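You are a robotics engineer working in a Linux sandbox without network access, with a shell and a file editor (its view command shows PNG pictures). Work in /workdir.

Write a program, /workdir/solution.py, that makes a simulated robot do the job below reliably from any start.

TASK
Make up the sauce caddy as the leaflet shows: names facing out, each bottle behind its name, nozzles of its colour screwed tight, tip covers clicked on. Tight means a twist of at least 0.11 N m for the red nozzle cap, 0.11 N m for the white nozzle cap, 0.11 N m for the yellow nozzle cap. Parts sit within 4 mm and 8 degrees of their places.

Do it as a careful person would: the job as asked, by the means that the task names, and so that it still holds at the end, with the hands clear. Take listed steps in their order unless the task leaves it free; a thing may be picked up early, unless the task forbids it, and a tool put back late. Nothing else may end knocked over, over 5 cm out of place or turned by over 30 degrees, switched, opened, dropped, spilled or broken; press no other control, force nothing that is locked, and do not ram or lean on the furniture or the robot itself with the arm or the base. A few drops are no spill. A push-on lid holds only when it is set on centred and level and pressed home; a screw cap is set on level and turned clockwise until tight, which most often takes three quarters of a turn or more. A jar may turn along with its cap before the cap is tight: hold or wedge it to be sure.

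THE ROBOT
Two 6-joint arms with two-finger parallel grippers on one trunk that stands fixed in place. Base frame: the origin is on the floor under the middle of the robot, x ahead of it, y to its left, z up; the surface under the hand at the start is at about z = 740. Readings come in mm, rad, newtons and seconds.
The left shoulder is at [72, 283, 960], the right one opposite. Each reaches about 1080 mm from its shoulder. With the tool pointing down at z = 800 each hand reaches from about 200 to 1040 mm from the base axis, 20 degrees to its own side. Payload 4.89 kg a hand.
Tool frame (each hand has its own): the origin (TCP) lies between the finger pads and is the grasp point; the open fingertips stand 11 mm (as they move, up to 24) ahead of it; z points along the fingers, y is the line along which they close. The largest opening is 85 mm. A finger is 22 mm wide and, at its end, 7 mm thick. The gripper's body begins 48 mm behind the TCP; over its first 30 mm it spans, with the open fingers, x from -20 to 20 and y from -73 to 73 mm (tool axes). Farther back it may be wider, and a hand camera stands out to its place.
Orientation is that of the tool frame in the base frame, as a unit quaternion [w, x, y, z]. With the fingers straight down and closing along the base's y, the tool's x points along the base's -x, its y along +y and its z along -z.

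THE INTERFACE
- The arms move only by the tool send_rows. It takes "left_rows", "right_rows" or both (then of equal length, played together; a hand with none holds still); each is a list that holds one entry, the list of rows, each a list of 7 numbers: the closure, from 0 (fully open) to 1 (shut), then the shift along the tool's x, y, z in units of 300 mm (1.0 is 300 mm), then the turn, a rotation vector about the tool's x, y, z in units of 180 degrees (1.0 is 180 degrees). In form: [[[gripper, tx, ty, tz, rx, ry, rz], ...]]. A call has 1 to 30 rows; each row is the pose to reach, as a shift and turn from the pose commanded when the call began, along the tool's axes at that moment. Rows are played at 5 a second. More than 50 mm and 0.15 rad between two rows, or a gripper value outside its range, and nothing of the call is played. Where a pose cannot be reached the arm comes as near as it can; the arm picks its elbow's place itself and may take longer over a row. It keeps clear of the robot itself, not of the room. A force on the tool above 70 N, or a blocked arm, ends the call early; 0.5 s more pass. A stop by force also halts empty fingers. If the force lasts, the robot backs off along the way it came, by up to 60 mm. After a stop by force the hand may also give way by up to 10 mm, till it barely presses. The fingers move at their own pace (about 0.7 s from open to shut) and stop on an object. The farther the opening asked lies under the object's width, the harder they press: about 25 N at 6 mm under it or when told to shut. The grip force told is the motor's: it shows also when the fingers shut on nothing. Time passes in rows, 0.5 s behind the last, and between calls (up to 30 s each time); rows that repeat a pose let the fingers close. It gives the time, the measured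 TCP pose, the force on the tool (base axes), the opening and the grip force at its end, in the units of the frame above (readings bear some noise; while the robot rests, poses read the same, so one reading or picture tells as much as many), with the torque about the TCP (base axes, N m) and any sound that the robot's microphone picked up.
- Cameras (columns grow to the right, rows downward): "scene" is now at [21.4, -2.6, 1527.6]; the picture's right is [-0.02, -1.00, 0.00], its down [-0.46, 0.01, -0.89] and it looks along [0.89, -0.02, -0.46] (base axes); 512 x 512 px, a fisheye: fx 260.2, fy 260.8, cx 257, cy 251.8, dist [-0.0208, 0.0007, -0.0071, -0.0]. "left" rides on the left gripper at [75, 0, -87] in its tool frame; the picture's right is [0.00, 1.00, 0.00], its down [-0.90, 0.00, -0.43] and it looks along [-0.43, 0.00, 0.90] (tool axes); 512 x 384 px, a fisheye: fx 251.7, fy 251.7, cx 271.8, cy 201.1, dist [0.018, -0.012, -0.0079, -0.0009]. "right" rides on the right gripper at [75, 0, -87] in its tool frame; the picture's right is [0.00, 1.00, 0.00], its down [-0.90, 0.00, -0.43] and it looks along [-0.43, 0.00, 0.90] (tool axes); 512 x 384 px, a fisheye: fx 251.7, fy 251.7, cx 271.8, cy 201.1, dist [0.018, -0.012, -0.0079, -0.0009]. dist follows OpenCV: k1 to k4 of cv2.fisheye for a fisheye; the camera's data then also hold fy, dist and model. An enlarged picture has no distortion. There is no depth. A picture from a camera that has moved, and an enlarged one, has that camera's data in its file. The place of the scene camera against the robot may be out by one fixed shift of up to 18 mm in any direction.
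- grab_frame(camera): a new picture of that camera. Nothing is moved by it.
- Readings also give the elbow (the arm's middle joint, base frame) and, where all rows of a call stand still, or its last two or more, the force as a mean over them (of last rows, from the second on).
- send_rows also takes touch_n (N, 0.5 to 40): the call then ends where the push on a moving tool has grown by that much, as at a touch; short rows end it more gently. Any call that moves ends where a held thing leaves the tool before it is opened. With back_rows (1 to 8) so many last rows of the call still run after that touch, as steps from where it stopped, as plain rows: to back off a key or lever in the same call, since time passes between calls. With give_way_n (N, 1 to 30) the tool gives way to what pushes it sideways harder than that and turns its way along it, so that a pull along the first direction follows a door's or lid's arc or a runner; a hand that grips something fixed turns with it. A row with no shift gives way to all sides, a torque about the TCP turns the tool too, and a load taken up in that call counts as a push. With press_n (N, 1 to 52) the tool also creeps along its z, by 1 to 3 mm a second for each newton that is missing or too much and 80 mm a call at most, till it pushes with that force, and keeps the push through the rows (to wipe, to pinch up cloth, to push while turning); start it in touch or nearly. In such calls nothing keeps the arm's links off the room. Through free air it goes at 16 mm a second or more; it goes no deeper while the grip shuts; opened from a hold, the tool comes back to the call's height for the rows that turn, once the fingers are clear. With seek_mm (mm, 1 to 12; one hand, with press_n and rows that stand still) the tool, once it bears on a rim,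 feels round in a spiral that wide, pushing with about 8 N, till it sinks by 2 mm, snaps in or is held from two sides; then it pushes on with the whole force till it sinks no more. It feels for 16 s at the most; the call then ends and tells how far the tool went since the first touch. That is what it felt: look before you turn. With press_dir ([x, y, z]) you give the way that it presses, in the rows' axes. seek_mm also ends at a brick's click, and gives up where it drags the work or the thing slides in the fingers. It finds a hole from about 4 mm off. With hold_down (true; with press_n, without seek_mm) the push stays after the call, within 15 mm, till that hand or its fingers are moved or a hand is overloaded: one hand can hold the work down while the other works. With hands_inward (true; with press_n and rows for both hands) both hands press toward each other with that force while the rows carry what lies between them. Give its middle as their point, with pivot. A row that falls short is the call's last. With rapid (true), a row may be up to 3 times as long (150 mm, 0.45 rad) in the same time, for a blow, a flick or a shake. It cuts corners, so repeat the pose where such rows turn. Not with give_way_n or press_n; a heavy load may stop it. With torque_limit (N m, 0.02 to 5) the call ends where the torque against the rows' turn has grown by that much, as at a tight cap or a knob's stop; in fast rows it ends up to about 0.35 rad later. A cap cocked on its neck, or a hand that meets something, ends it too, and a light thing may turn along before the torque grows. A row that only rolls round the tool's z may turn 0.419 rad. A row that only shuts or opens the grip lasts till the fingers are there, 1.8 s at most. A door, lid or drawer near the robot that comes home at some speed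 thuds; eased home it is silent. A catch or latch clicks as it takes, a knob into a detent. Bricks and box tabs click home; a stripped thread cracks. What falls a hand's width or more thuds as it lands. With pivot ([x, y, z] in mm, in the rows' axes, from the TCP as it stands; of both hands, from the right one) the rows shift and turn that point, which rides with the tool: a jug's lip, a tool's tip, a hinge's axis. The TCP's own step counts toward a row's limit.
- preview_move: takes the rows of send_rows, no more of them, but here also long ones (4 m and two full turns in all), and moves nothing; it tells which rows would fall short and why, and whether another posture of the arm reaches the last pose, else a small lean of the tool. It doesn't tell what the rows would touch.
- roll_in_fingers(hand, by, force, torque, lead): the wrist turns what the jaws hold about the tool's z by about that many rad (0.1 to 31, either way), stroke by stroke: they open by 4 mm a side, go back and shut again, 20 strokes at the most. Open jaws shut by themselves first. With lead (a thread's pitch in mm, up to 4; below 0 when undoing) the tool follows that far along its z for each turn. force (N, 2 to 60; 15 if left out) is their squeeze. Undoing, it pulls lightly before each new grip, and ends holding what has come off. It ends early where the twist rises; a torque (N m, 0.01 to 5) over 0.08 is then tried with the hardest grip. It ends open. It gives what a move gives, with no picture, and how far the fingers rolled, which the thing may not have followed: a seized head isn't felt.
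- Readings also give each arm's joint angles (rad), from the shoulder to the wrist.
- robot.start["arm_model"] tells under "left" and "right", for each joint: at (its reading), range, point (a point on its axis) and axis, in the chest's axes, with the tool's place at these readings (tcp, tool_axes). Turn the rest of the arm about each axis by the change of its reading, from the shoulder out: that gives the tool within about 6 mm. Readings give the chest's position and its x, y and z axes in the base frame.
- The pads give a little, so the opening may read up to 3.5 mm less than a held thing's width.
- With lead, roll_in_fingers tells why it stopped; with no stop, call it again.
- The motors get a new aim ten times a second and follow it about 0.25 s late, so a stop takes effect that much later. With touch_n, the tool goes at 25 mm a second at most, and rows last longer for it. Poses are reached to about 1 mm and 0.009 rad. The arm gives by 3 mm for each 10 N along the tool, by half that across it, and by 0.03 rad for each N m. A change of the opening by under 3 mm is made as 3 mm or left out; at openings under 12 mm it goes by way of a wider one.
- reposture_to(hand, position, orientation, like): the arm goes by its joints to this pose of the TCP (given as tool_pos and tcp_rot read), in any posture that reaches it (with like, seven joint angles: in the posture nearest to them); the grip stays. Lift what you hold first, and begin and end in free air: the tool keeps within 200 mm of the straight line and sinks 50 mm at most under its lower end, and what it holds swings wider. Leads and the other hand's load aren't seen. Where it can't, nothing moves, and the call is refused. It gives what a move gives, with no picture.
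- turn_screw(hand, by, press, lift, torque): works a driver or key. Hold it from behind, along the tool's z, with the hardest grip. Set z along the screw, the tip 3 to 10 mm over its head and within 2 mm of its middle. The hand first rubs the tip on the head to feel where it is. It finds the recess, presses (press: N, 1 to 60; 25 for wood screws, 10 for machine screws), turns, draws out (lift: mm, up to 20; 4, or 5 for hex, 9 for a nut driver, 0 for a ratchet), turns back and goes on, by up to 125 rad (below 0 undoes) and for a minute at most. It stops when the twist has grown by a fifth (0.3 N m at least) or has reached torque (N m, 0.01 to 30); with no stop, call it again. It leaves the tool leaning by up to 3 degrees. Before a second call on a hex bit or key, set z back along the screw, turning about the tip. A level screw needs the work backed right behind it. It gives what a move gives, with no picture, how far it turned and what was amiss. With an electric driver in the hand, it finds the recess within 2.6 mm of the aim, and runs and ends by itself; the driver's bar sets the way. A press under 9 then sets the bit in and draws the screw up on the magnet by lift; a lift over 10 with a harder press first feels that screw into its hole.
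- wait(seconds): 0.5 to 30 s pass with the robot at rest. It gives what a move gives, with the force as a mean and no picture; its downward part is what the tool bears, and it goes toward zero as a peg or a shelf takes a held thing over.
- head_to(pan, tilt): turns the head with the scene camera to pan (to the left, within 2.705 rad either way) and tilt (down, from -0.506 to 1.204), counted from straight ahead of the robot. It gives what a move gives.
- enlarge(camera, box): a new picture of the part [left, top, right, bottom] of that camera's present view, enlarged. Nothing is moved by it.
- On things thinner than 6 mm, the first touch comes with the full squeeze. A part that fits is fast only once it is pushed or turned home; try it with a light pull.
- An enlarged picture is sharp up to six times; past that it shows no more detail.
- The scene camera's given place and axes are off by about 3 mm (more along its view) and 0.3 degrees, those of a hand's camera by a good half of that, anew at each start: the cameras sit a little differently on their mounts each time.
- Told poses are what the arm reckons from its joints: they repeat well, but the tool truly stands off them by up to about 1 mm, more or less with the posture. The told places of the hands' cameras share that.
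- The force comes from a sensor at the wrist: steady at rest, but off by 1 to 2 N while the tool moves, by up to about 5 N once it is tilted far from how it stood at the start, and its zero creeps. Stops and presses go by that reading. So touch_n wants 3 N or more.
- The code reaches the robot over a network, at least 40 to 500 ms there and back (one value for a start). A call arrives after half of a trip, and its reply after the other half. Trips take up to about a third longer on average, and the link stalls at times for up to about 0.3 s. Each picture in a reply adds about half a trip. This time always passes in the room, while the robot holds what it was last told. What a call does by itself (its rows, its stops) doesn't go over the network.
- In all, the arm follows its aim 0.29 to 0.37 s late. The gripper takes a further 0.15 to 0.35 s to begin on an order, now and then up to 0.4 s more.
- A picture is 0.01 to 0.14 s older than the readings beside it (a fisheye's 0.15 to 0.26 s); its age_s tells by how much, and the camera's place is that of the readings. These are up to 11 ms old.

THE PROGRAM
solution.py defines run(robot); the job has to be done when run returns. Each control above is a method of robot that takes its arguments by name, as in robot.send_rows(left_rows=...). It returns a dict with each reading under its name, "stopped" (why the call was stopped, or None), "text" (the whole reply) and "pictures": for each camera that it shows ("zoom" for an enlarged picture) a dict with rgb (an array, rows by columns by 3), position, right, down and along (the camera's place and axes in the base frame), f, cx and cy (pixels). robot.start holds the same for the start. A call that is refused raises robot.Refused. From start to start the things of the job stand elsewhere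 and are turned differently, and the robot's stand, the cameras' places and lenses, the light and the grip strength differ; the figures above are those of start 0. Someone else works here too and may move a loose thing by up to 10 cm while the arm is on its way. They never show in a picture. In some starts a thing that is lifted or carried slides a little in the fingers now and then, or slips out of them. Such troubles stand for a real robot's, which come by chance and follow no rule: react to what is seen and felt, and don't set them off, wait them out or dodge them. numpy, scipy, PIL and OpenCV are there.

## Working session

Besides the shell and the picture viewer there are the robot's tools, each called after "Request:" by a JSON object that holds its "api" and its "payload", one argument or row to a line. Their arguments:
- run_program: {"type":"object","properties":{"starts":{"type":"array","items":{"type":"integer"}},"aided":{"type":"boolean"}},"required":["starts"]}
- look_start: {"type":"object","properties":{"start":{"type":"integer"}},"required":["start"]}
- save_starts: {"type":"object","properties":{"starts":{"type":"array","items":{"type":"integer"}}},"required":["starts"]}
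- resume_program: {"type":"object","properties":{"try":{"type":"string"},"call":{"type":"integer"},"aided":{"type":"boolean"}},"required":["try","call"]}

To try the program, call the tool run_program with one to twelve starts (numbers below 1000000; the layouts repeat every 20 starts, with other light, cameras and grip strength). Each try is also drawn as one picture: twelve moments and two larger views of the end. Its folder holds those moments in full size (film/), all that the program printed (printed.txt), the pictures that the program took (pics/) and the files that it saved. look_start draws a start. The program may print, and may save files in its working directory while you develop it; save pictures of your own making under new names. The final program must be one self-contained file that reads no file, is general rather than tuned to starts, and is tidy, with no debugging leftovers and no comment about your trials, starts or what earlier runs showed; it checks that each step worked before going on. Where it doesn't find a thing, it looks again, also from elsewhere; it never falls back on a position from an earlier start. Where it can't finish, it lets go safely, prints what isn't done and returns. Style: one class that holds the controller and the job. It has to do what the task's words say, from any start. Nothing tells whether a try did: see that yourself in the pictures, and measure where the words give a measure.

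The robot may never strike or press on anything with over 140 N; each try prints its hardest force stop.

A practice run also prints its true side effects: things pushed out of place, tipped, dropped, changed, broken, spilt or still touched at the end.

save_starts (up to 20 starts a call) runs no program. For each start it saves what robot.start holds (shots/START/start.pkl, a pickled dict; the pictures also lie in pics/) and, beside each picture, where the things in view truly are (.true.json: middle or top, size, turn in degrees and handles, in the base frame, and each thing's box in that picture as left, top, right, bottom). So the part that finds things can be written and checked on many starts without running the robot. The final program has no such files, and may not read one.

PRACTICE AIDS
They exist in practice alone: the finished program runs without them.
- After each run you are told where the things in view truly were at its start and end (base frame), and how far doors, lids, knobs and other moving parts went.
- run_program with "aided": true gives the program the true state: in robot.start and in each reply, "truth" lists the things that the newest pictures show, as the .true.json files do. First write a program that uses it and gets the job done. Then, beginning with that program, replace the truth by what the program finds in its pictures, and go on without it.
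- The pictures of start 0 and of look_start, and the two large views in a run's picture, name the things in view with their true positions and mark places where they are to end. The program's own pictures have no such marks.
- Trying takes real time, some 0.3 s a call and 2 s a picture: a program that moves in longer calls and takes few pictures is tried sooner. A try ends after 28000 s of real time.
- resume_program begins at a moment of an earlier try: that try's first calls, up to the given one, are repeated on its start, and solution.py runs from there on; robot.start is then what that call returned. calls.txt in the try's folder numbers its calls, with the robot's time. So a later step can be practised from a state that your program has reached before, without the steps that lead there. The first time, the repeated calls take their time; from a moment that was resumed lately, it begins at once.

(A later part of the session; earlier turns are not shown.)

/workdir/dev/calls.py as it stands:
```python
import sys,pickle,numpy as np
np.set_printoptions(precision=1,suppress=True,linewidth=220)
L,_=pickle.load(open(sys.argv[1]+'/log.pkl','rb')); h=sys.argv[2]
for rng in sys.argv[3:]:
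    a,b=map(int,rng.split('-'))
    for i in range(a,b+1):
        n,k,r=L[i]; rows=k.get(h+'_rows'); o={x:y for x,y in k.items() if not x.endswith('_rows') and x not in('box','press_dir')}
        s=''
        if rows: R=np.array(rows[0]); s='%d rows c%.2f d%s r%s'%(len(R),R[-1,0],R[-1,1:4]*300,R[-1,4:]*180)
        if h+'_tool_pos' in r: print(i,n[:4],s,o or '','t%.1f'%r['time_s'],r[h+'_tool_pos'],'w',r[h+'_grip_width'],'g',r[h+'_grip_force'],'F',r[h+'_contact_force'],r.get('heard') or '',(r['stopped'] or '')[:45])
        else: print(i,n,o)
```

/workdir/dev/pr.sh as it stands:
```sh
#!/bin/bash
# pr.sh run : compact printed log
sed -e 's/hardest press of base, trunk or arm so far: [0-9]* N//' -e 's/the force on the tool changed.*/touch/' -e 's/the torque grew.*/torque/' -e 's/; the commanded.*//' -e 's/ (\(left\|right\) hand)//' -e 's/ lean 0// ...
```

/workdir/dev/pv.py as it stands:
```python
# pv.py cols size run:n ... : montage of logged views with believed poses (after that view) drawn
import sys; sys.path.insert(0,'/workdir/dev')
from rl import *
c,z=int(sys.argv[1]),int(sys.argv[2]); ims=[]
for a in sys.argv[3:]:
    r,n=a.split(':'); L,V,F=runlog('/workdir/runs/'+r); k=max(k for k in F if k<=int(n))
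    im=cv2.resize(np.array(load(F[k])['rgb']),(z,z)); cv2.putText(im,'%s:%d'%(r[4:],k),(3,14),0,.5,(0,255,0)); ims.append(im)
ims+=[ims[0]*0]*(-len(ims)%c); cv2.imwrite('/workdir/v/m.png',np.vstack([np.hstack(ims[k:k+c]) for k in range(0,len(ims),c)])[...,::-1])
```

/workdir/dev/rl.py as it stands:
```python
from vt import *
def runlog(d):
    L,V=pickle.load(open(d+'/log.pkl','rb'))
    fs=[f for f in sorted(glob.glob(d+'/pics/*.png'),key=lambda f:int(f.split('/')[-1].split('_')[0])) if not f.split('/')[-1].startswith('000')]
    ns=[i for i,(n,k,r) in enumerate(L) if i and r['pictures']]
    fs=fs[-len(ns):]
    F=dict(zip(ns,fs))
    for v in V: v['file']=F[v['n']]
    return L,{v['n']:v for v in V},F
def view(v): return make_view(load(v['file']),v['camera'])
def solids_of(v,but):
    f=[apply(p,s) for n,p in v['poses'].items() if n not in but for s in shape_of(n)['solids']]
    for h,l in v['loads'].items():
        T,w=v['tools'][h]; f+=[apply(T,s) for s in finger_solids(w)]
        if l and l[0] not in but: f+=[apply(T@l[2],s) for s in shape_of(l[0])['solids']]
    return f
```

Request:
{"api": "run_program", "payload": {
  "starts": [12,13,14,15,16,17,18,19,0,1,6,7],
  "aided": true
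}}

```text
start 12: the program ran to its end; ended at 820 s after 385 calls; force stops 0; side effects: none; picture: runs/018_start12/film.png
truly, at the start (base frame, mm): sauce caddy middle [620.0, 47.0, 764.0], turned 175.0 degrees; name strip middle [849.0, -284.0, 775.0], turned -105.0 degrees; red sauce bottle middle [641.0, 469.0, 811.0], turned 85.0 degrees; white sauce bottle middle [644.0, 168.0, 811.0], turned 78.0 degrees; yellow sauce bottle middle [770.0, 343.0, 811.0], turned -118.0 degrees; red nozzle cap middle [522.0, -153.0, 763.0], turned -167.0 degrees; red tip cover middle [745.0, -367.0, 747.0], turned -29.0 degrees; white nozzle cap middle [662.0, -412.0, 763.0], turned -31.0 degrees; white tip cover middle [703.0, -160.0, 747.0], turned 147.0 degrees; yellow nozzle cap middle [581.0, -232.0, 763.0], turned 94.0 degrees; yellow tip cover middle [627.0, -290.0, 749.0], turned -85.0 degrees; drying rest middle [849.0, -284.0, 753.0], turned -105.0 degrees
truly, at the end (base frame, mm): sauce caddy middle [620.0, 48.0, 764.0], turned 174.0 degrees; name strip middle [615.0, 1.0, 767.0], turned -6.0 degrees; red sauce bottle middle [548.0, 50.0, 820.0], turned 39.0 degrees; white sauce bottle middle [620.0, 42.0, 820.0], turned 63.0 degrees; yellow sauce bottle middle [692.0, 35.0, 820.0], turned -143.0 degrees; red nozzle cap middle [548.0, 50.0, 901.0], turned 5.0 degrees; red tip cover middle [548.0, 50.0, 924.0], turned -146.0 degrees; white nozzle cap middle [620.0, 42.0, 901.0], turned 129.0 degrees; white tip cover middle [620.0, 42.0, 924.0], turned -125.0 degrees; yellow nozzle cap middle [692.0, 35.0, 901.0], turned -88.0 degrees; yellow tip cover middle [692.0, 35.0, 924.0], turned -60.0 degrees
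#385 The caddy is made up.

start 13: the program ran to its end; ended at 1065 s after 439 calls; force stops 0; side effects: none; picture: runs/018_start13/film.png
truly, at the start (base frame, mm): sauce caddy middle [632.0, -62.0, 764.0], turned -100.0 degrees; name strip middle [799.0, -290.0, 775.0], turned -79.0 degrees; red sauce bottle middle [650.0, 358.0, 811.0], turned -100.0 degrees; white sauce bottle middle [625.0, 132.0, 811.0], turned -90.0 degrees; yellow sauce bottle middle [660.0, 223.0, 811.0], turned -60.0 degrees; red nozzle cap middle [778.0, -91.0, 763.0], turned 16.0 degrees; red tip cover middle [647.0, -314.0, 747.0], turned 156.0 degrees; white nozzle cap middle [602.0, -487.0, 763.0], turned 5.0 degrees; white tip cover middle [689.0, -211.0, 749.0], turned -115.0 degrees; yellow nozzle cap middle [625.0, -225.0, 763.0], turned -20.0 degrees; yellow tip cover middle [780.0, -422.0, 747.0], turned -23.0 degrees; drying rest middle [799.0, -290.0, 753.0], turned -79.0 degrees; leaflet middle [989.0, -395.0, 873.0], turned -92.0 degrees
truly, at the end (base frame, mm): sauce caddy middle [632.0, -62.0, 764.0], turned -100.0 degrees; name strip middle [595.0, -55.0, 776.0], turned -100.0 degrees; red sauce bottle middle [650.0, 9.0, 820.0], turned -121.0 degrees; white sauce bottle middle [637.0, -62.0, 820.0], turned -80.0 degrees; yellow sauce bottle middle [623.0, -133.0, 820.0], turned -110.0 degrees; red nozzle cap middle [650.0, 9.0, 901.0], turned -145.0 degrees; red tip cover middle [650.0, 9.0, 924.0], turned -161.0 degrees; white nozzle cap middle [637.0, -62.0, 901.0], turned -106.0 degrees; white tip cover middle [637.0, -62.0, 924.0], turned -94.0 degrees; yellow nozzle cap middle [623.0, -133.0, 901.0], turned 52.0 degrees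; yellow tip cover middle [623.0, -133.0, 924.0], turned 179.0 degrees
#77 Trouble: the red bottle slipped.
#154 Trouble: the red cap slipped.
#248 Trouble: the white cap slipped.
#439 The caddy is made up.

start 14: the program ran to its end; ended at 928 s after 390 calls; force stops 0; side effects: none; picture: runs/018_start14/film.png
truly, at the start (base frame, mm): sauce caddy middle [767.0, -122.0, 764.0], turned -163.0 degrees; name strip middle [924.0, -332.0, 775.0], turned -86.0 degrees; red sauce bottle middle [895.0, 263.0, 811.0], turned -88.0 degrees; white sauce bottle middle [769.0, 7.0, 811.0], turned -52.0 degrees; yellow sauce bottle middle [910.0, 150.0, 811.0], turned -58.0 degrees; red nozzle cap middle [778.0, -562.0, 763.0], turned -31.0 degrees; red tip cover middle [866.0, -517.0, 747.0], turned -69.0 degrees; white nozzle cap middle [772.0, -345.0, 763.0], turned -169.0 degrees; white tip cover middle [848.0, -303.0, 747.0], turned 12.0 degrees; yellow nozzle cap middle [780.0, -261.0, 763.0], turned -155.0 degrees; yellow tip cover middle [864.0, -418.0, 749.0], turned -75.0 degrees; drying rest middle [924.0, -332.0, 753.0], turned -86.0 degrees; leaflet middle [1086.0, -443.0, 873.0], turned -86.0 degrees
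truly, at the end (base frame, mm): sauce caddy middle [768.0, -123.0, 764.0], turned -163.0 degrees; name strip middle [757.0, -88.0, 776.0], turned -163.0 degrees; red sauce bottle middle [838.0, -107.0, 820.0], turned -122.0 degrees; white sauce bottle middle [770.0, -128.0, 820.0], turned -61.0 degrees; yellow sauce bottle middle [700.0, -148.0, 820.0], turned -72.0 degrees; red nozzle cap middle [838.0, -107.0, 901.0], turned 160.0 degrees; red tip cover middle [838.0, -107.0, 924.0], turned -110.0 degrees; white nozzle cap middle [770.0, -128.0, 901.0], turned -3.0 degrees; white tip cover middle [770.0, -128.0, 924.0], turned 179.0 degrees; yellow nozzle cap middle [700.0, -148.0, 901.0], turned 17.0 degrees; yellow tip cover middle [700.0, -148.0, 924.0], turned -49.0 degrees
#339 Trouble: the white cover is not where it was.
#390 The caddy is made up.

start 15: the program ran to its end; ended at 796 s after 366 calls; force stops 0; side effects: none; picture: runs/018_start15/film.png
truly, at the start (base frame, mm): sauce caddy middle [628.0, -70.0, 764.0], turned -89.0 degrees; name strip middle [764.0, -385.0, 775.0], turned -86.0 degrees; red sauce bottle middle [525.0, 203.0, 811.0], turned -174.0 degrees; white sauce bottle middle [728.0, 10.0, 811.0], turned -111.0 degrees; yellow sauce bottle middle [704.0, 202.0, 811.0], turned 148.0 degrees; red nozzle cap middle [556.0, -453.0, 763.0], turned -99.0 degrees; red tip cover middle [596.0, -369.0, 747.0], turned -168.0 degrees; white nozzle cap middle [490.0, -225.0, 763.0], turned 20.0 degrees; white tip cover middle [707.0, -217.0, 747.0], turned -33.0 degrees; yellow nozzle cap middle [502.0, -104.0, 763.0], turned -177.0 degrees; yellow tip cover middle [576.0, -290.0, 749.0], turned -119.0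 degrees; drying rest middle [764.0, -385.0, 753.0], turned -86.0 degrees
truly, at the end (base frame, mm): sauce caddy middle [628.0, -70.0, 764.0], turned -89.0 degrees; name strip middle [591.0, -71.0, 776.0], turned -89.0 degrees; red sauce bottle middle [632.0, 3.0, 820.0], turned 163.0 degrees; white sauce bottle middle [633.0, -71.0, 820.0], turned -141.0 degrees; yellow sauce bottle middle [634.0, -143.0, 820.0], turned 109.0 degrees; red nozzle cap middle [632.0, 3.0, 901.0], turned 108.0 degrees; red tip cover middle [632.0, 3.0, 924.0], turned -157.0 degrees; white nozzle cap middle [633.0, -71.0, 901.0], turned -169.0 degrees; white tip cover middle [633.0, -71.0, 924.0], turned -157.0 degrees; yellow nozzle cap middle [634.0, -143.0, 901.0], turned -12.0 degrees; yellow tip cover middle [634.0, -143.0, 924.0], turned -108.0 degrees
#366 The caddy is made up.

start 16: the program ran to its end; ended at 433 s after 174 calls; force stops 0; side effects: none; picture: runs/018_start16/film.png
truly, at the start (base frame, mm): sauce caddy middle [482.0, 72.0, 764.0], turned 5.0 degrees; name strip middle [718.0, -182.0, 775.0], turned -93.0 degrees; red sauce bottle middle [478.0, 400.0, 811.0], turned 76.0 degrees; white sauce bottle middle [667.0, 75.0, 811.0], turned 57.0 degrees; yellow sauce bottle middle [655.0, 263.0, 811.0], turned -79.0 degrees; red nozzle cap middle [554.0, -186.0, 763.0], turned -4.0 degrees; red tip cover middle [644.0, -341.0, 747.0], turned -90.0 degrees; white nozzle cap middle [552.0, -416.0, 763.0], turned 114.0 degrees; white tip cover middle [679.0, -58.0, 749.0], turned -96.0 degrees; yellow nozzle cap middle [436.0, 172.0, 763.0], turned 46.0 degrees; yellow tip cover middle [510.0, -114.0, 747.0], turned -2.0 degrees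; drying rest middle [718.0, -182.0, 753.0], turned -93.0 degrees; leaflet middle [899.0, -198.0, 873.0], turned -86.0 degrees
truly, at the end (base frame, mm): sauce caddy middle [482.0, 72.0, 764.0], turned 5.0 degrees; name strip middle [485.0, 35.0, 776.0], turned 5.0 degrees; red sauce bottle middle [411.0, 72.0, 820.0], turned 31.0 degrees; white sauce bottle middle [482.0, 77.0, 820.0], turned 52.0 degrees; yellow sauce bottle middle [554.0, 83.0, 820.0], turned -105.0 degrees; red nozzle cap middle [574.0, -50.0, 763.0], turned 7.0 degrees; red tip cover middle [644.0, -341.0, 747.0], turned -90.0 degrees; white nozzle cap middle [552.0, -416.0, 763.0], turned 114.0 degrees; white tip cover middle [679.0, -58.0, 749.0], turned -96.0 degrees; yellow nozzle cap middle [436.0, 172.0, 763.0], turned 46.0 degrees; yellow tip cover middle [510.0, -114.0, 747.0], turned -2.0 degrees
#134 Trouble: the right arm fell short.
#140 Trouble: the right arm fell short.
#146 Trouble: the right arm fell short.
#152 Trouble: the right arm fell short.
#158 Trouble: the right arm fell short.
#164 Trouble: the right arm fell short.
#164 Giving up: the right arm fell short.
#174 Not done: red cap, white cap, yellow cap, red cover, white cover, yellow cover.

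start 17: the program ran to its end; ended at 864 s after 420 calls; force stops 0; side effects: none; picture: runs/018_start17/film.png
truly, at the start (base frame, mm): sauce caddy middle [822.0, -70.0, 764.0], turned -84.0 degrees; name strip middle [909.0, -346.0, 775.0], turned -87.0 degrees; red sauce bottle middle [895.0, 293.0, 811.0], turned -98.0 degrees; white sauce bottle middle [810.0, 169.0, 811.0], turned -177.0 degrees; yellow sauce bottle middle [905.0, 181.0, 811.0], turned -125.0 degrees; red nozzle cap middle [985.0, -148.0, 763.0], turned 147.0 degrees; red tip cover middle [811.0, -415.0, 747.0], turned 130.0 degrees; white nozzle cap middle [635.0, -167.0, 763.0], turned -58.0 degrees; white tip cover middle [817.0, -266.0, 747.0], turned -103.0 degrees; yellow nozzle cap middle [720.0, -181.0, 763.0], turned 157.0 degrees; yellow tip cover middle [720.0, -234.0, 749.0], turned -55.0 degrees
truly, at the end (base frame, mm): sauce caddy middle [823.0, -69.0, 764.0], turned -84.0 degrees; name strip middle [786.0, -74.0, 776.0], turned -84.0 degrees; red sauce bottle middle [822.0, 2.0, 820.0], turned -125.0 degrees; white sauce bottle middle [828.0, -69.0, 820.0], turned 138.0 degrees; yellow sauce bottle middle [836.0, -141.0, 820.0], turned -180.0 degrees; red nozzle cap middle [822.0, 2.0, 901.0], turned -77.0 degrees; red tip cover middle [822.0, 2.0, 924.0], turned -176.0 degrees; white nozzle cap middle [828.0, -69.0, 901.0], turned 105.0 degrees; white tip cover middle [828.0, -69.0, 924.0], turned -173.0 degrees; yellow nozzle cap middle [836.0, -141.0, 901.0], turned 176.0 degrees; yellow tip cover middle [836.0, -141.0, 924.0], turned -50.0 degrees
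#420 The caddy is made up.

start 18: the program ran to its end; ended at 902 s after 406 calls; force stops 0; side effects: none; picture: runs/018_start18/film.png
truly, at the start (base frame, mm): sauce caddy middle [803.0, -12.0, 764.0], turned -94.0 degrees; name strip middle [907.0, -275.0, 775.0], turned -93.0 degrees; red sauce bottle middle [662.0, 324.0, 811.0], turned -1.0 degrees; white sauce bottle middle [726.0, 162.0, 811.0], turned 2.0 degrees; yellow sauce bottle middle [713.0, 245.0, 811.0], turned 115.0 degrees; red nozzle cap middle [649.0, -247.0, 763.0], turned 128.0 degrees; red tip cover middle [820.0, -377.0, 747.0], turned -142.0 degrees; white nozzle cap middle [768.0, -310.0, 763.0], turned -45.0 degrees; white tip cover middle [783.0, -195.0, 747.0], turned -70.0 degrees; yellow nozzle cap middle [947.0, 99.0, 763.0], turned -27.0 degrees; yellow tip cover middle [840.0, -212.0, 747.0], turned -50.0 degrees; drying rest middle [907.0, -275.0, 753.0], turned -93.0 degrees
truly, at the end (base frame, mm): sauce caddy middle [804.0, -12.0, 764.0], turned -94.0 degrees; name strip middle [767.0, -10.0, 776.0], turned -94.0 degrees; red sauce bottle middle [813.0, 59.0, 820.0], turned -16.0 degrees; white sauce bottle middle [808.0, -13.0, 820.0], turned -22.0 degrees; yellow sauce bottle middle [803.0, -83.0, 820.0], turned 49.0 degrees; red nozzle cap middle [813.0, 59.0, 901.0], turned -49.0 degrees; red tip cover middle [813.0, 59.0, 924.0], turned -153.0 degrees; white nozzle cap middle [808.0, -13.0, 901.0], turned 14.0 degrees; white tip cover middle [808.0, -13.0, 924.0], turned -166.0 degrees; yellow nozzle cap middle [803.0, -83.0, 901.0], turned 116.0 degrees; yellow tip cover middle [803.0, -83.0, 924.0], turned -162.0 degrees
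#406 The caddy is made up.

start 19: the program ran to its end; ended at 1011 s after 428 calls; force stops 0; side effects: none; picture: runs/018_start19/film.png
truly, at the start (base frame, mm): sauce caddy middle [635.0, -12.0, 764.0], turned -15.0 degrees; name strip middle [771.0, -288.0, 775.0], turned -98.0 degrees; red sauce bottle middle [674.0, 415.0, 811.0], turned 8.0 degrees; white sauce bottle middle [667.0, 141.0, 811.0], turned -125.0 degrees; yellow sauce bottle middle [768.0, 196.0, 811.0], turned -87.0 degrees; red nozzle cap middle [553.0, -414.0, 763.0], turned -12.0 degrees; red tip cover middle [610.0, -308.0, 749.0], turned -66.0 degrees; white nozzle cap middle [690.0, -470.0, 763.0], turned 173.0 degrees; white tip cover middle [698.0, -138.0, 747.0], turned -32.0 degrees; yellow nozzle cap middle [841.0, -146.0, 763.0], turned 95.0 degrees; yellow tip cover middle [705.0, -284.0, 747.0], turned 62.0 degrees; drying rest middle [771.0, -288.0, 753.0], turned -98.0 degrees
truly, at the end (base frame, mm): sauce caddy middle [635.0, -12.0, 764.0], turned -15.0 degrees; name strip middle [625.0, -48.0, 776.0], turned -15.0 degrees; red sauce bottle middle [568.0, 12.0, 820.0], turned -37.0 degrees; white sauce bottle middle [637.0, -8.0, 820.0], turned -141.0 degrees; yellow sauce bottle middle [706.0, -25.0, 820.0], turned -107.0 degrees; red nozzle cap middle [568.0, 12.0, 901.0], turned -173.0 degrees; red tip cover middle [568.0, 12.0, 924.0], turned -42.0 degrees; white nozzle cap middle [637.0, -8.0, 901.0], turned 15.0 degrees; white tip cover middle [637.0, -8.0, 924.0], turned -136.0 degrees; yellow nozzle cap middle [706.0, -25.0, 901.0], turned -77.0 degrees; yellow tip cover middle [706.0, -25.0, 924.0], turned -125.0 degrees
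#95 Trouble: the left arm was stopped on its way.
#96 Trouble: the left arm was stopped on its way.
#97 Trouble: the left arm was stopped on its way.
#428 The caddy is made up.

start 0: the program ran to its end; ended at 944 s after 442 calls; force stops 0; side effects: none; picture: runs/018_start0/film.png
truly, at the start (base frame, mm): sauce caddy middle [645.0, 13.0, 764.0], turned 104.0 degrees; name strip middle [761.0, -265.0, 775.0], turned -90.0 degrees; red sauce bottle middle [534.0, 394.0, 811.0], turned 9.0 degrees; white sauce bottle middle [514.0, 145.0, 811.0], turned -60.0 degrees; yellow sauce bottle middle [606.0, 227.0, 811.0], turned -88.0 degrees; red nozzle cap middle [828.0, -220.0, 763.0], turned 165.0 degrees; red tip cover middle [619.0, -336.0, 747.0], turned -99.0 degrees; white nozzle cap middle [468.0, -283.0, 763.0], turned 70.0 degrees; white tip cover middle [607.0, -186.0, 749.0], turned -63.0 degrees; yellow nozzle cap middle [627.0, -444.0, 763.0], turned -140.0 degrees; yellow tip cover middle [566.0, -264.0, 747.0], turned 87.0 degrees; drying rest middle [761.0, -265.0, 753.0], turned -90.0 degrees; leaflet middle [987.0, -292.0, 873.0], turned -95.0 degrees
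truly, at the end (base frame, mm): sauce caddy middle [644.0, 13.0, 764.0], turned 103.0 degrees; name strip middle [681.0, 21.0, 776.0], turned 103.0 degrees; red sauce bottle middle [655.0, -58.0, 820.0], turned -31.0 degrees; white sauce bottle middle [640.0, 12.0, 820.0], turned -77.0 degrees; yellow sauce bottle middle [623.0, 82.0, 820.0], turned -115.0 degrees; red nozzle cap middle [655.0, -58.0, 901.0], turned 46.0 degrees; red tip cover middle [655.0, -58.0, 924.0], turned -166.0 degrees; white nozzle cap middle [640.0, 12.0, 901.0], turned -126.0 degrees; white tip cover middle [640.0, 12.0, 924.0], turned -49.0 degrees; yellow nozzle cap middle [623.0, 82.0, 901.0], turned 71.0 degrees; yellow tip cover middle [623.0, 82.0, 924.0], turned -145.0 degrees
#154 Trouble: the red cap slipped.
#236 Trouble: the white cap slipped.
#252 Trouble: the white cap slipped.
#442 The caddy is made up.

start 1: the program ran to its end; ended at 325 s after 125 calls; force stops 0; side effects: none; picture: runs/018_start1/film.png
truly, at the start (base frame, mm): sauce caddy middle [721.0, -146.0, 764.0], turned 92.0 degrees; name strip middle [800.0, -347.0, 775.0], turned -91.0 degrees; red sauce bottle middle [819.0, 242.0, 811.0], turned -141.0 degrees; white sauce bottle middle [768.0, 103.0, 811.0], turned -53.0 degrees; yellow sauce bottle middle [593.0, 173.0, 811.0], turned -60.0 degrees; red nozzle cap middle [591.0, -145.0, 763.0], turned 180.0 degrees; red tip cover middle [752.0, -536.0, 747.0], turned -21.0 degrees; white nozzle cap middle [634.0, -374.0, 763.0], turned -48.0 degrees; white tip cover middle [656.0, -296.0, 747.0], turned -125.0 degrees; yellow nozzle cap middle [567.0, -19.0, 763.0], turned 118.0 degrees; yellow tip cover middle [723.0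, -430.0, 747.0], turned -113.0 degrees; drying rest middle [800.0, -347.0, 753.0], turned -91.0 degrees
truly, at the end (base frame, mm): sauce caddy middle [707.0, -147.0, 764.0], turned 93.0 degrees; name strip middle [745.0, -144.0, 776.0], turned 93.0 degrees; red sauce bottle middle [819.0, 242.0, 811.0], turned -141.0 degrees; white sauce bottle middle [768.0, 103.0, 811.0], turned -53.0 degrees; yellow sauce bottle middle [593.0, 173.0, 811.0], turned -60.0 degrees; red nozzle cap middle [591.0, -145.0, 763.0], turned 180.0 degrees; red tip cover middle [752.0, -536.0, 747.0], turned -21.0 degrees; white nozzle cap middle [634.0, -374.0, 763.0], turned -48.0 degrees; white tip cover middle [656.0, -296.0, 747.0], turned -125.0 degrees; yellow nozzle cap middle [567.0, -19.0, 763.0], turned 118.0 degrees; yellow tip cover middle [723.0, -430.0, 747.0], turned -113.0 degrees
#62 Trouble: the strip slipped.
#84 Trouble: the fingers missed the strip.
#113 Trouble: the left arm fell short.
#115 Trouble: the left arm fell short.
#117 Trouble: the left arm fell short.
#119 Trouble: the left arm fell short.
#121 Trouble: the left arm fell short.
#123 Trouble: the left arm fell short.
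#123 Giving up: the left arm fell short.
#125 Not done: strip, red bottle, white bottle, yellow bottle, red cap, white cap, yellow cap, red cover, white cover, yellow cover.

start 6: the program ran to its end; ended at 842 s after 388 calls; force stops 0; side effects: none; picture: runs/018_start6/film.png
truly, at the start (base frame, mm): sauce caddy middle [718.0, 106.0, 764.0], turned -85.0 degrees; name strip middle [894.0, -154.0, 775.0], turned -103.0 degrees; red sauce bottle middle [758.0, 480.0, 811.0], turned -167.0 degrees; white sauce bottle middle [663.0, 277.0, 811.0], turned 135.0 degrees; yellow sauce bottle middle [858.0, 295.0, 811.0], turned -65.0 degrees; red nozzle cap middle [720.0, -93.0, 763.0], turned -58.0 degrees; red tip cover middle [808.0, -194.0, 747.0], turned 44.0 degrees; white nozzle cap middle [742.0, -241.0, 763.0], turned -45.0 degrees; white tip cover middle [816.0, -97.0, 747.0], turned 22.0 degrees; yellow nozzle cap middle [926.0, 156.0, 763.0], turned 164.0 degrees; yellow tip cover middle [715.0, -178.0, 747.0], turned 160.0 degrees; drying rest middle [894.0, -154.0, 753.0], turned -103.0 degrees
truly, at the end (base frame, mm): sauce caddy middle [719.0, 107.0, 764.0], turned -85.0 degrees; name strip middle [682.0, 102.0, 776.0], turned -85.0 degrees; red sauce bottle middle [718.0, 179.0, 820.0], turned 167.0 degrees; white sauce bottle middle [723.0, 107.0, 820.0], turned 89.0 degrees; yellow sauce bottle middle [732.0, 36.0, 820.0], turned -110.0 degrees; red nozzle cap middle [718.0, 179.0, 901.0], turned 121.0 degrees; red tip cover middle [718.0, 179.0, 924.0], turned -144.0 degrees; white nozzle cap middle [723.0, 107.0, 901.0], turned 22.0 degrees; white tip cover middle [723.0, 107.0, 924.0], turned -156.0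 degrees; yellow nozzle cap middle [732.0, 36.0, 901.0], turned -46.0 degrees; yellow tip cover middle [732.0, 36.0, 924.0], turned -147.0 degrees
#388 The caddy is made up.

start 7: the program ran to its end; ended at 834 s after 393 calls; force stops 0; side effects: none; picture: runs/018_start7/film.png
truly, at the start (base frame, mm): sauce caddy middle [653.0, 103.0, 764.0], turned -97.0 degrees; name strip middle [799.0, -62.0, 775.0], turned -85.0 degrees; red sauce bottle middle [763.0, 458.0, 811.0], turned 132.0 degrees; white sauce bottle middle [562.0, 329.0, 811.0], turned -100.0 degrees; yellow sauce bottle middle [687.0, 344.0, 811.0], turned -22.0 degrees; red nozzle cap middle [478.0, 101.0, 763.0], turned -67.0 degrees; red tip cover middle [763.0, -263.0, 747.0], turned -74.0 degrees; white nozzle cap middle [625.0, -144.0, 763.0], turned -100.0 degrees; white tip cover middle [555.0, 48.0, 747.0], turned 147.0 degrees; yellow nozzle cap middle [565.0, -74.0, 763.0], turned -131.0 degrees; yellow tip cover middle [599.0, -208.0, 749.0], turned -110.0 degrees; drying rest middle [799.0, -62.0, 753.0], turned -85.0 degrees
truly, at the end (base frame, mm): sauce caddy middle [654.0, 103.0, 764.0], turned -97.0 degrees; name strip middle [616.0, 108.0, 776.0], turned -97.0 degrees; red sauce bottle middle [667.0, 174.0, 820.0], turned 115.0 degrees; white sauce bottle middle [659.0, 104.0, 820.0], turned -158.0 degrees; yellow sauce bottle middle [649.0, 32.0, 820.0], turned -101.0 degrees; red nozzle cap middle [667.0, 174.0, 901.0], turned 89.0 degrees; red tip cover middle [667.0, 174.0, 924.0], turned -157.0 degrees; white nozzle cap middle [659.0, 104.0, 901.0], turned 82.0 degrees; white tip cover middle [659.0, 104.0, 924.0], turned -159.0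 degrees; yellow nozzle cap middle [649.0, 32.0, 901.0], turned 35.0 degrees; yellow tip cover middle [649.0, 32.0, 924.0], turned -97.0 degrees
#113 Trouble: the left arm was stopped on its way.
#393 The caddy is made up.
```

```bash
cd /workdir; p(){ bash dev/pr.sh $1 | awk -v a=$2 -v b=$3 '{n=substr($1,2)+0} n>=a && n<=b' | cut -c1-${4:-190}; }; echo S12; p 018_start12 10 75 | grep -i "caddy\|strip\|touch"; echo S1; p 018_start1 36 125; echo S16; p 018_start16 118 141 300; grep -h "^#[0-9]* inspect caddy" runs/01[5-8]*/notes.txt | sed 's/.*lean 0 //' | tr '\n' ';'
```

```text
S12
#11 overview strip [ 857.3 -282.9  775.5] yaw -105.0 1.00 err [8.3 1.1 0.5] dyaw 0.0
#11 overview caddy [626.3  47.9 764.5] yaw 176.0 0.83 err [6.4 1.1 0.5] dyaw 1.0
#19 inspect caddy [619.1  36.3 764.5] yaw -5.6 0.75 [0.94 0.92] err [ -0.9 -10.5   0.5] dyaw 179.4
#29 inspect strip [ 851.3 -284.   774.8] yaw -104.8 1.04 [0.95] err [ 2.3  0.  -0.2] dyaw 0.2
#35 fetch strip 2.63 ('right', (0, 0), array([ 853.32, -276.22,  813.54, -104.77,    0.  ]))
#38 pick strip [ 849.2 -284.5  774.7] yaw -104.7 0.91 err [ 0.2 -0.5 -0.3] dyaw 0.3
#43    right {'touch_n': 6} [851.3, -277.5, 812.9] F [-0.2, -0.4, 0.2] T [0.06, -0.03, 0.01] w 28.00
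#47 refit caddy [620.3  36.9 764.5] yaw -5.6 0.79 err [ 0.4 -9.9  0.5] dyaw 179.4
#51    right {'touch_n': 8} [610.8, 10.4, 853.7] F [-0.9, 0.0, 0.3] T [-0.01, -0.13, 0.02] w 4.00 stopped in row 9: touch
#53 in hand strip moved [ 0.18 -0.07 -0.  ] 0.17 [1.   1.   1.   0.79 0.82]
#53 refit caddy [620.1  36.6 764.5] yaw -5.5 0.78 err [  0.2 -10.2   0.5] dyaw 179.5
#61    right {'touch_n': 7} [608.7, 1.3, 813.5] F [-0.9, -0.6, 0.7] T [0.01, -0.11, 0.01] w 4.00 stopped in row 14: touch
#62 refit caddy [620.3  37.4 764.5] yaw -5.5 0.85 err [  0.3 -10.4   0.5] dyaw -179.5
#62 strip down [-104.49    0.78   -0.81  103.5     0.86   -1.66]
#73    left {'touch_n': 6} [639.8, 469.4, 846.2] F [0.5, 0.4, -0.7] T [-0.05, 0.07, 0.01] w 78.50
S1
#38 pick strip [ 800.5 -347.1  774.5] yaw -90.9 0.86 err [ 0.5 -0.1 -0.5] dyaw 0.1
#43    right {'touch_n': 6} [800.3, -338.8, 813.3] F [1.0, -0.1, -0.4] T [0.02, 0.14, 0.02] w 27.50
#48 refit caddy [ 721.2 -146.2  764.5] yaw 91.6 0.98 err [ 0.4 -0.2  0.5] dyaw -0.4
#52    right {'touch_n': 8} [750.5, -153.6, 860.0] F [0.3, 0.5, 1.7] T [0.15, 0.1, 0.03] w 4.10 stopped in row 7: touch
#54 in hand strip moved [ 0.42 -0.14  0.  ] 0.52 [0.99 0.99 0.99 0.79 0.88]
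#54 refit caddy [ 721.3 -146.1  764.5] yaw 91.5 0.96 err [ 0.5 -0.1  0.5] dyaw -0.5
#62    right {'touch_n': 7} [757.4, -153.8, 843.4] F [0.2, 0.2, -0.1] T [-0.03, 0.03, 0.01] w 0.00 stopped in row 5: the held thing left the tool
#62 Trouble: the strip slipped.
#67 on seat strip [ 759.  -145.1  777.5] yaw 91.5 0.00 err [-0.  -1.1  1.5] dyaw -0.5
#69 inspect strip NONE
#71 inspect strip [ 746.3 -148.8  812.8] yaw -88.8 lean 135 0.77 [0.68 0.65 0.61 0.6 ] err [-12.7  -4.8  36.8] dyaw 179.2 WRONGLEAN
#71 hand over left (7, 180) [741.41 -59.81 816.25 -86.84  10.11] [ 600.  120. 1030.  -15.  102.] (0, 180)
#76 pick strip [ 741.2 -140.   812.8] yaw 89.3 lean 46 0.65 err [-17.8   4.   36.8] dyaw -2.7 WRONGLEAN
#81    left {'touch_n': 6} [737.7, -51.4, 817.9] F [-0.7, -0.4, 0.3] T [0.06, -0.08, 0.03] w 70.40
#84 Trouble: the fingers missed the strip.
#88 inspect strip NONE
#90 inspect strip NONE
#94 search strip [359.8   0.6 764.8] yaw -90.0 lean 150 0.67 err [-385.2  144.6  -11.2] dyaw 177.0 WRONGLEAN
#97 inspect strip NONE
#100 inspect strip [388.  154.9 770.5] yaw 90.4 lean 5 0.31 [0.46 0.45 0.44 0.44] err [-357.   298.9   -5.5] dyaw -2.6
#103 search strip [ 618.2 -159.4  764.8] yaw 70.0 lean 30 0.09 err [-126.8  -15.4  -11.2] dyaw -23.0 WRONGLEAN
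#105 search strip [357.7 -84.1 742. ] yaw 90.0 lean 90 0.36 err [-387.3   59.9  -34. ] dyaw -3.0 WRONGLEAN
#107 inspect strip NONE
#111 inspect strip [ 262.3 -338.4  762.3] yaw -1.4 lean 68 0.41 [0.81 0.8  0.78 0.76] err [-482.7 -194.4  -13.7] dyaw -94.4 WRONGLEAN
#111 hand over left (6, 0) [ 177.36 -337.72  770.94 -180.43    0.38] [ 600.    0. 1090.  -60.   90.] (0, 0)
#113    left {} [300.0, -240.5, 931.2] F [0.2, -0.8, 0.2] T [0.07, 0.05, 0.03] w 85.20 left hand out of reach, approached as far as the arm can: row 5 (row 5: the arm would meet the other ar
#113 Trouble: the left arm fell short.
#113 hand over left (6, 0) [ 177.36 -337.72  770.94 -180.43    0.38] [ 600.    0. 1090.  -60.   90.] (0, 0)
#115    left {} [300.1, -240.5, 931.2] F [0.0, -0.8, 0.1] T [0.08, 0.02, 0.04] w 85.20 left hand out of reach, approached as far as the arm can: row 1 (row 1: the arm would meet the other ar
#115 Trouble: the left arm fell short.
#115 hand over left (6, 0) [ 177.36 -337.72  770.94 -180.43    0.38] [ 600.    0. 1090.  -60.   90.] (0, 0)
#117    left {} [300.1, -240.5, 931.2] F [0.0, -0.8, 0.3] T [0.07, 0.02, 0.04] w 85.20 left hand out of reach, approached as far as the arm can: row 1 (row 1: the arm would meet the other ar
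#117 Trouble: the left arm fell short.
#117 hand over left (6, 0) [ 177.36 -337.72  770.94 -180.43    0.38] [ 600.    0. 1090.  -60.   90.] (0, 0)
#119    left {} [300.1, -240.5, 931.2] F [0.0, -0.8, 0.2] T [0.08, 0.02, 0.04] w 85.20 left hand out of reach, approached as far as the arm can: row 1 (row 1: the arm would meet the other ar
#119 Trouble: the left arm fell short.
#119 hand over left (6, 0) [ 177.36 -337.72  770.94 -180.43    0.38] [ 600.    0. 1090.  -60.   90.] (0, 0)
#121    left {} [300.1, -240.5, 931.2] F [0.0, -0.9, 0.4] T [0.09, 0.03, 0.04] w 85.20 left hand out of reach, approached as far as the arm can: row 1 (row 1: the arm would meet the other ar
#121 Trouble: the left arm fell short.
#121 hand over left (6, 0) [ 177.36 -337.72  770.94 -180.43    0.38] [ 600.    0. 1090.  -60.   90.] (0, 0)
#123    left {} [300.1, -240.5, 931.2] F [-0.1, -0.9, 0.3] T [0.09, 0.0, 0.05] w 85.20 left hand out of reach, approached as far as the arm can: row 1 (row 1: the arm would meet the other ar
#123 Trouble: the left arm fell short.
#123 Giving up: the left arm fell short.
#125 Not done: strip, red bottle, white bottle, yellow bottle, red cap, white cap, yellow cap, red cover, white cover, yellow cover.
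S16
#119 plans {'right': ((1.7609613869367795), (array([403.  ,  71.84, 847.21,  -6.  ,  74.  ]), 33)), 'left': ((1.4650182337925637), (array([403.13,  69.44, 847.21,  12.  ,  74.  ]), 34))}
#119 fetch red cap 1.47 ('left', (0, 0), array([ 554.89, -186.05,  764.77,  -40.  ,    0.  ]))
#122 pick red cap [ 554.9 -186.2  763.5] yaw 0.0 0.97 err [ 0.9 -0.2  0.5]
#127    left {'touch_n': 6} [554.3, -186.3, 765.1] F [0.7, -1.1, 0.6] T [0.14, 0.1, 0.02] w 64.40
#134    right {} [338.8, 42.2, 881.9] F [-0.2, 0.3, 2.5] T [-0.02, 0.34, 0.0] w 60.10 right hand out of reach, approached as far as the arm can: row 12 (row 12: the arm would meet the robot's body; sh
#134 Trouble: the right arm fell short.
#134 plans {'right': ((1.7609613869367795), (array([403.  ,  71.84, 847.21,  -6.  ,  74.  ]), 33)), 'left': ((1.4650182337925637), (array([403.13,  69.44, 847.21,  12.  ,  74.  ]), 34))}
#140    right {} [339.9, 42.9, 882.1] F [0.0, 0.4, 2.3] T [-0.02, 0.33, 0.0] w 60.10 right hand out of reach, approached as far as the arm can: row 12 (row 12: the arm would meet the robot's body; sho
#140 Trouble: the right arm fell short.
#140 plans {'right': ((1.7609613869367795), (array([403.  ,  71.84, 847.21,  -6.  ,  74.  ]), 33)), 'left': ((1.4650182337925637), (array([403.13,  69.44, 847.21,  12.  ,  74.  ]), 34))}
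0.98 [0.97 0.78] err [0.6 0.3 0.1] dyaw -0.4;0.83 [0.85 0.75] err [ 0.6 -1.9  0.5] dyaw -0.5;0.88 [0.99 0.94] err [ 2.7 -0.1  0.1] dyaw 0.0;0.87 [0.96 0.92] err [ 0.4  0.9 -0.3] dyaw 0.5;0.64 [0.98 0.89] err [ 1.5 -0.6  0.4] dyaw -0.2;0.74 [0.97 0.93] err [ 0.7 -0.2 -0. ] dyaw 0.3;0.79 [1.   0.91] err [0.1 0.2 0.2] dyaw 0.3;0.84 [1.   0.86] err [ 0.2 -1.   0.3] dyaw -0.1;0.97 [0.92 0.77] err [-0.4 -0.6 -0. ] dyaw 0.2;0.84 [0.96 0.85] err [ 0.7 -0.6  0.1] dyaw 0.0;0.80 [0.98 0.86] err [ 1.  -0.5  0.2] dyaw 0.0;0.72 [0.99 0.89] err [ 1.8 -1.8  0.2] dyaw -0.6;0.68 [0.98 0.88] err [ 1.4 -0.3  0.3] dyaw -0.3;0.72 [0.98 0.93] err [ 0.7 -0.2  0. ] dyaw 0.3;0.73 [1.   0.91] err [0.  0.2 0.1] dyaw 0.2;0.85 [1.  0.9] err [ 0.3 -1.   0.3] dyaw -0.1;0.98 [0.92 0.77] err [-0.4 -0.7  0.1] dyaw 0.3;0.85 [0.95 0.89] err [ 0.8 -0.9  0. ] dyaw 0.0;0.98 [0.95 0.78] err [1.1 0.  0.5] dyaw -0.3;0.85 [0.89 0.76] err [ 1.1 -1.7  0.5] dyaw -0.4;0.75 [0.94 0.92] err [ -0.9 -10.5   0.5] dyaw 179.4;0.77 [0.99 0.95] err [-0.3 -0.1  0.5] dyaw -0.4;0.84 [0.93 0.93] err [ 0.1 -0.2  0.5] dyaw -0.5;0.72 [0.99 0.86] err [ 0.5 -0.3  0.5] dyaw -0.1;0.95 [0.92 0.79] err [ 1.1 -0.2  0.5] dyaw -0.3;0.67 [1.   0.92] err [ 0.5 -0.2  0.5] dyaw -0.1;0.68 [0.97 0.88] err [0.8 0.5 0.5] dyaw 0.2;0.95 [0.9  0.77] err [ 0.2 -1.1  0.5] dyaw -0.7;0.86 [0.98 0.89] err [0.4 0.8 0.5] dyaw 0.5;0.85 [1.   0.88] err [ 0.1 -0.9  0.5] dyaw -0.2;
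```

```bash
cd /workdir; p(){ bash dev/pr.sh $1 | awk -v a=$2 -v b=$3 '{n=substr($1,2)+0} n>=a && n<=b' | cut -c1-${4:-170}; }; echo S13; p 018_start13 72 88;  p 018_start13 148 166 | grep -v plans; p 018_start13 242 256| grep -v plans; echo S0; p 018_start0 148 162| grep -v plans; p 018_start0 230 260| grep -v plans; echo S19; python dev/calls.py runs/018_start19 left 93-99 | cut -c1-170;  python dev/calls.py runs/018_start7 left 111-115 | cut -c1-170; python dev/pv.py 4 400 018_start12:19 018_start14:19 018_start13:19 018_start1:67; grep -H "inspect caddy" runs/018*/notes.txt | cut -d: -f1,2 | cut -c1-36 | tr '\n' ' '
```

```text
S13
#74    left {'touch_n': 6} [650.5, 357.8, 845.7] F [0.6, 0.5, 0.7] T [-0.09, 0.09, 0.03] w 78.40
#77    left {'touch_n': 4} [713.1, 100.6, 894.8] F [0.8, 0.9, 0.7] T [-0.08, 0.11, 0.01] w 39.20 stopped in row 16: the held thing left the tool
#77 Trouble: the red bottle slipped.
#82 inspect red bottle [719.9 111.4 811. ] yaw 0.0 0.83 [0.96 0.2  0.19] err [-1.1  0.4  0. ]
#82 fetch red bottle 0.02 ('left', (0, 0), array([719.94, 111.37, 845.96, -10.  ,   0.  ]))
#85 pick red bottle [720.2 111.3 811. ] yaw 0.0 0.97 err [-0.8  0.3  0. ]
#151    right {'touch_n': 6} [778.8, -91.8, 765.1] F [0.7, 0.3, -0.2] T [-0.06, 0.07, 0.0] w 64.10
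#154    right {} [774.7, 24.2, 794.9] F [0.7, 0.2, -0.4] T [-0.04, 0.08, 0.0] w 0.00 stopped in row 14: the held thing left the tool
#154 Trouble: the red cap slipped.
#160 inspect red cap [758.8  -4.7 763.5] yaw 0.0 0.94 [0.94 0.35 0.31 0.26] err [-0.2 -0.7  0.5]
#160 fetch red cap 1.07 ('right', (0, 0), array([758.78,  -4.71, 764.77,  50.  ,   0.  ]))
#163 pick red cap [758.6  -3.7 763.5] yaw 0.0 0.97 err [-0.4  0.3  0.5]
#245    left {'touch_n': 6} [748.1, -124.5, 765.0] F [0.7, 0.3, 0.1] T [-0.05, 0.09, 0.03] w 64.40
#248    left {} [804.7, 34.4, 792.1] F [-0.4, -0.6, 4.7] T [-0.24, 0.09, 0.02] w 10.10 stopped in row 10: the held thing left the tool
#248 Trouble: the white cap slipped.
#253 inspect white cap [806.2  34.  763.6] yaw 0.0 1.00 [0.98 0.37 0.21 0.17] err [0.2 0.  0.6]
#253 fetch white cap 4.31 ('left', (0, 0), array([806.24,  34.04, 764.88, -20.  ,   0.  ]))
#256 pick white cap [806.3  34.1 763.6] yaw 0.0 0.95 err [0.3 0.1 0.6]
S0
#151    left {'touch_n': 6} [774.1, -26.4, 764.7] F [-0.2, 0.4, -0.1] T [-0.06, -0.02, 0.01] w 64.50
#154    left {} [777.1, -119.0, 816.8] F [-0.6, 0.8, -0.2] T [-0.11, -0.08, 0.01] w 0.00 stopped in row 8: the held thing left the tool
#154 Trouble: the red cap slipped.
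#159 inspect red cap [776.9 -81.9 763.5] yaw 0.0 0.94 [0.97 0.4  0.32 0.18] err [0.9 0.1 0.5]
#159 fetch red cap 2.35 ('left', (0, 0), array([776.85, -81.87, 764.77, -50.  ,   0.  ]))
#162 pick red cap [776.7 -82.1 763.5] yaw 0.0 0.98 err [ 0.7 -0.1  0.5]
#233    right {'touch_n': 6} [468.8, -282.9, 764.8] F [0.2, 0.4, 0.5] T [-0.08, 0.02, 0.02] w 64.50
#236    right {} [500.7, -224.1, 791.2] F [0.0, -0.1, 0.1] T [0.0, -0.02, -0.01] w 21.10 stopped in row 7: the held thing left the tool
#236 Trouble: the white cap slipped.
#241 inspect white cap [ 479.7 -252.5  763.8] yaw 0.0 1.00 [0.98 0.32 0.18 0.17] err [0.7 0.5 0.8]
#241 fetch white cap 4.27 ('right', (0, 0), array([ 479.72, -252.45,  765.03,    0.  ,    0.  ]))
#244 pick white cap [ 479.4 -252.6  763.7] yaw 0.0 0.97 err [0.4 0.4 0.7]
#249    right {'touch_n': 6} [479.0, -252.1, 765.4] F [0.1, -0.1, 0.4] T [-0.01, 0.0, 0.0] w 64.50
#252    right {} [476.3, -183.8, 791.0] F [0.4, 0.1, -0.3] T [-0.02, 0.04, 0.02] w 0.00 stopped in row 7: the held thing left the tool
#252 Trouble: the white cap slipped.
#257 inspect white cap [ 466.5 -199.   763.8] yaw 0.0 1.00 [0.94 0.34 0.2  0.17] err [ 0.5 -0.   0.8]
#257 fetch white cap 4.25 ('right', (0, 0), array([ 466.53, -199.02,  765.08,   10.  ,    0.  ]))
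#260 pick white cap [ 466.1 -198.9  764. ] yaw 0.0 0.92 err [0.1 0.1 1. ]
S19
93 send 2 rows c1.00 d[0. 0. 0.] r[0. 0. 0.]  t201.6 [675.7, 415.8, 846.5] w 50.0 g 30.9 F [0.0, -0.5, 0.4]  
94 send 5 rows c1.00 d[  0.   -0.1 -26. ] r[ 0.  0. -0.]  t203.7 [675.3, 415.5, 873.0] w 49.7 g 0.0 F [0.0, -0.5, 0.2]  
95 send 13 rows c1.00 d[ 117.8 -182.9    0.8] r[-0.2  0.  18.2] {'touch_n': 4} t206.7 [645.3, 390.9, 873.4] w 49.7 g 29.9 F [0.3, -0.4, 0.5]  stopped in row 4 (left hand)
96 send 21 rows c1.00 d[ 124.1 -366.4  -46.4] r[ 0.1  0.3 32.6] {'touch_n': 4} t208.8 [631.7, 380.9, 873.6] w 49.7 g 29.5 F [-1.1, -0.6, 1.0]  stopped in row 3 (left hand
97 send 20 rows c1.00 d[ 101.1 -360.7  -45.4] r[-0.  -0.1 31.2] {'touch_n': 4} t210.5 [631.0, 375.2, 873.6] w 49.7 g 29.9 F [0.3, -0.8, -0.5]  stopped in row 2 (left hand
98 send 12 rows c1.00 d[ 0.  -0.  33.1] r[0. 0. 0.] {'touch_n': 3.5} t212.0 [631.1, 375.3, 873.6] w 49.7 g 29.5 F [0.2, -0.3, -2.0]  stopped in row 3 (left hand): the for
99 send 2 rows c0.08 d[0. 0. 0.] r[0. 0. 0.]  t214.0 [631.0, 375.3, 873.6] w 78.0 g 0.1 F [0.1, -0.5, 0.0]  
111 send 2 rows c1.00 d[0. 0. 0.] r[0. 0. 0.]  t237.6 [687.9, 344.2, 845.7] w 49.1 g 21.8 F [-0.6, -0.7, 0.9]  
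112 send 5 rows c1.00 d[  0.   -0.2 -26. ] r[0. 0. 0.]  t239.3 [688.3, 344.2, 871.7] w 49.1 g 21.7 F [-1.0, -0.3, -2.8]  
113 send 13 rows c1.00 d[ -61.9 -206.     1. ] r[-0.4  0.  38. ] {'touch_n': 4} t248.3 [788.5, 182.3, 873.0] w 49.1 g 22.1 F [-0.9, -1.0, 1.1]  stopped in row 11 (left ha
114 send 12 rows c1.00 d[ 0.1 -0.  33.6] r[-0. -0. -0.] {'touch_n': 3.5} t249.4 [788.4, 182.8, 873.0] w 49.1 g 21.3 F [-0.4, -0.1, -0.9]  stopped in row 3 (left hand): th
115 send 2 rows c0.08 d[0. 0. 0.] r[0. 0. 0.]  t251.6 [788.4, 182.8, 873.0] w 78.0 g 0.1 F [-0.3, 0.1, 0.8]  
runs/018_start0/notes.txt:#19 inspec runs/018_start1/notes.txt:#23 inspec runs/018_start12/notes.txt:#19 inspe runs/018_start13/notes.txt:#19 inspe runs/018_start14/notes.txt:#19 inspe runs/018_start15/notes.txt:#19 inspe runs/018_start16/notes.txt:#19 inspe runs/018_start17/notes.txt:#19 inspe runs/018_start18/notes.txt:#21 inspe runs/018_start19/notes.txt:#19 inspe runs/018_start6/notes.txt:#21 inspec runs/018_start7/notes.txt:#19 inspec 
```

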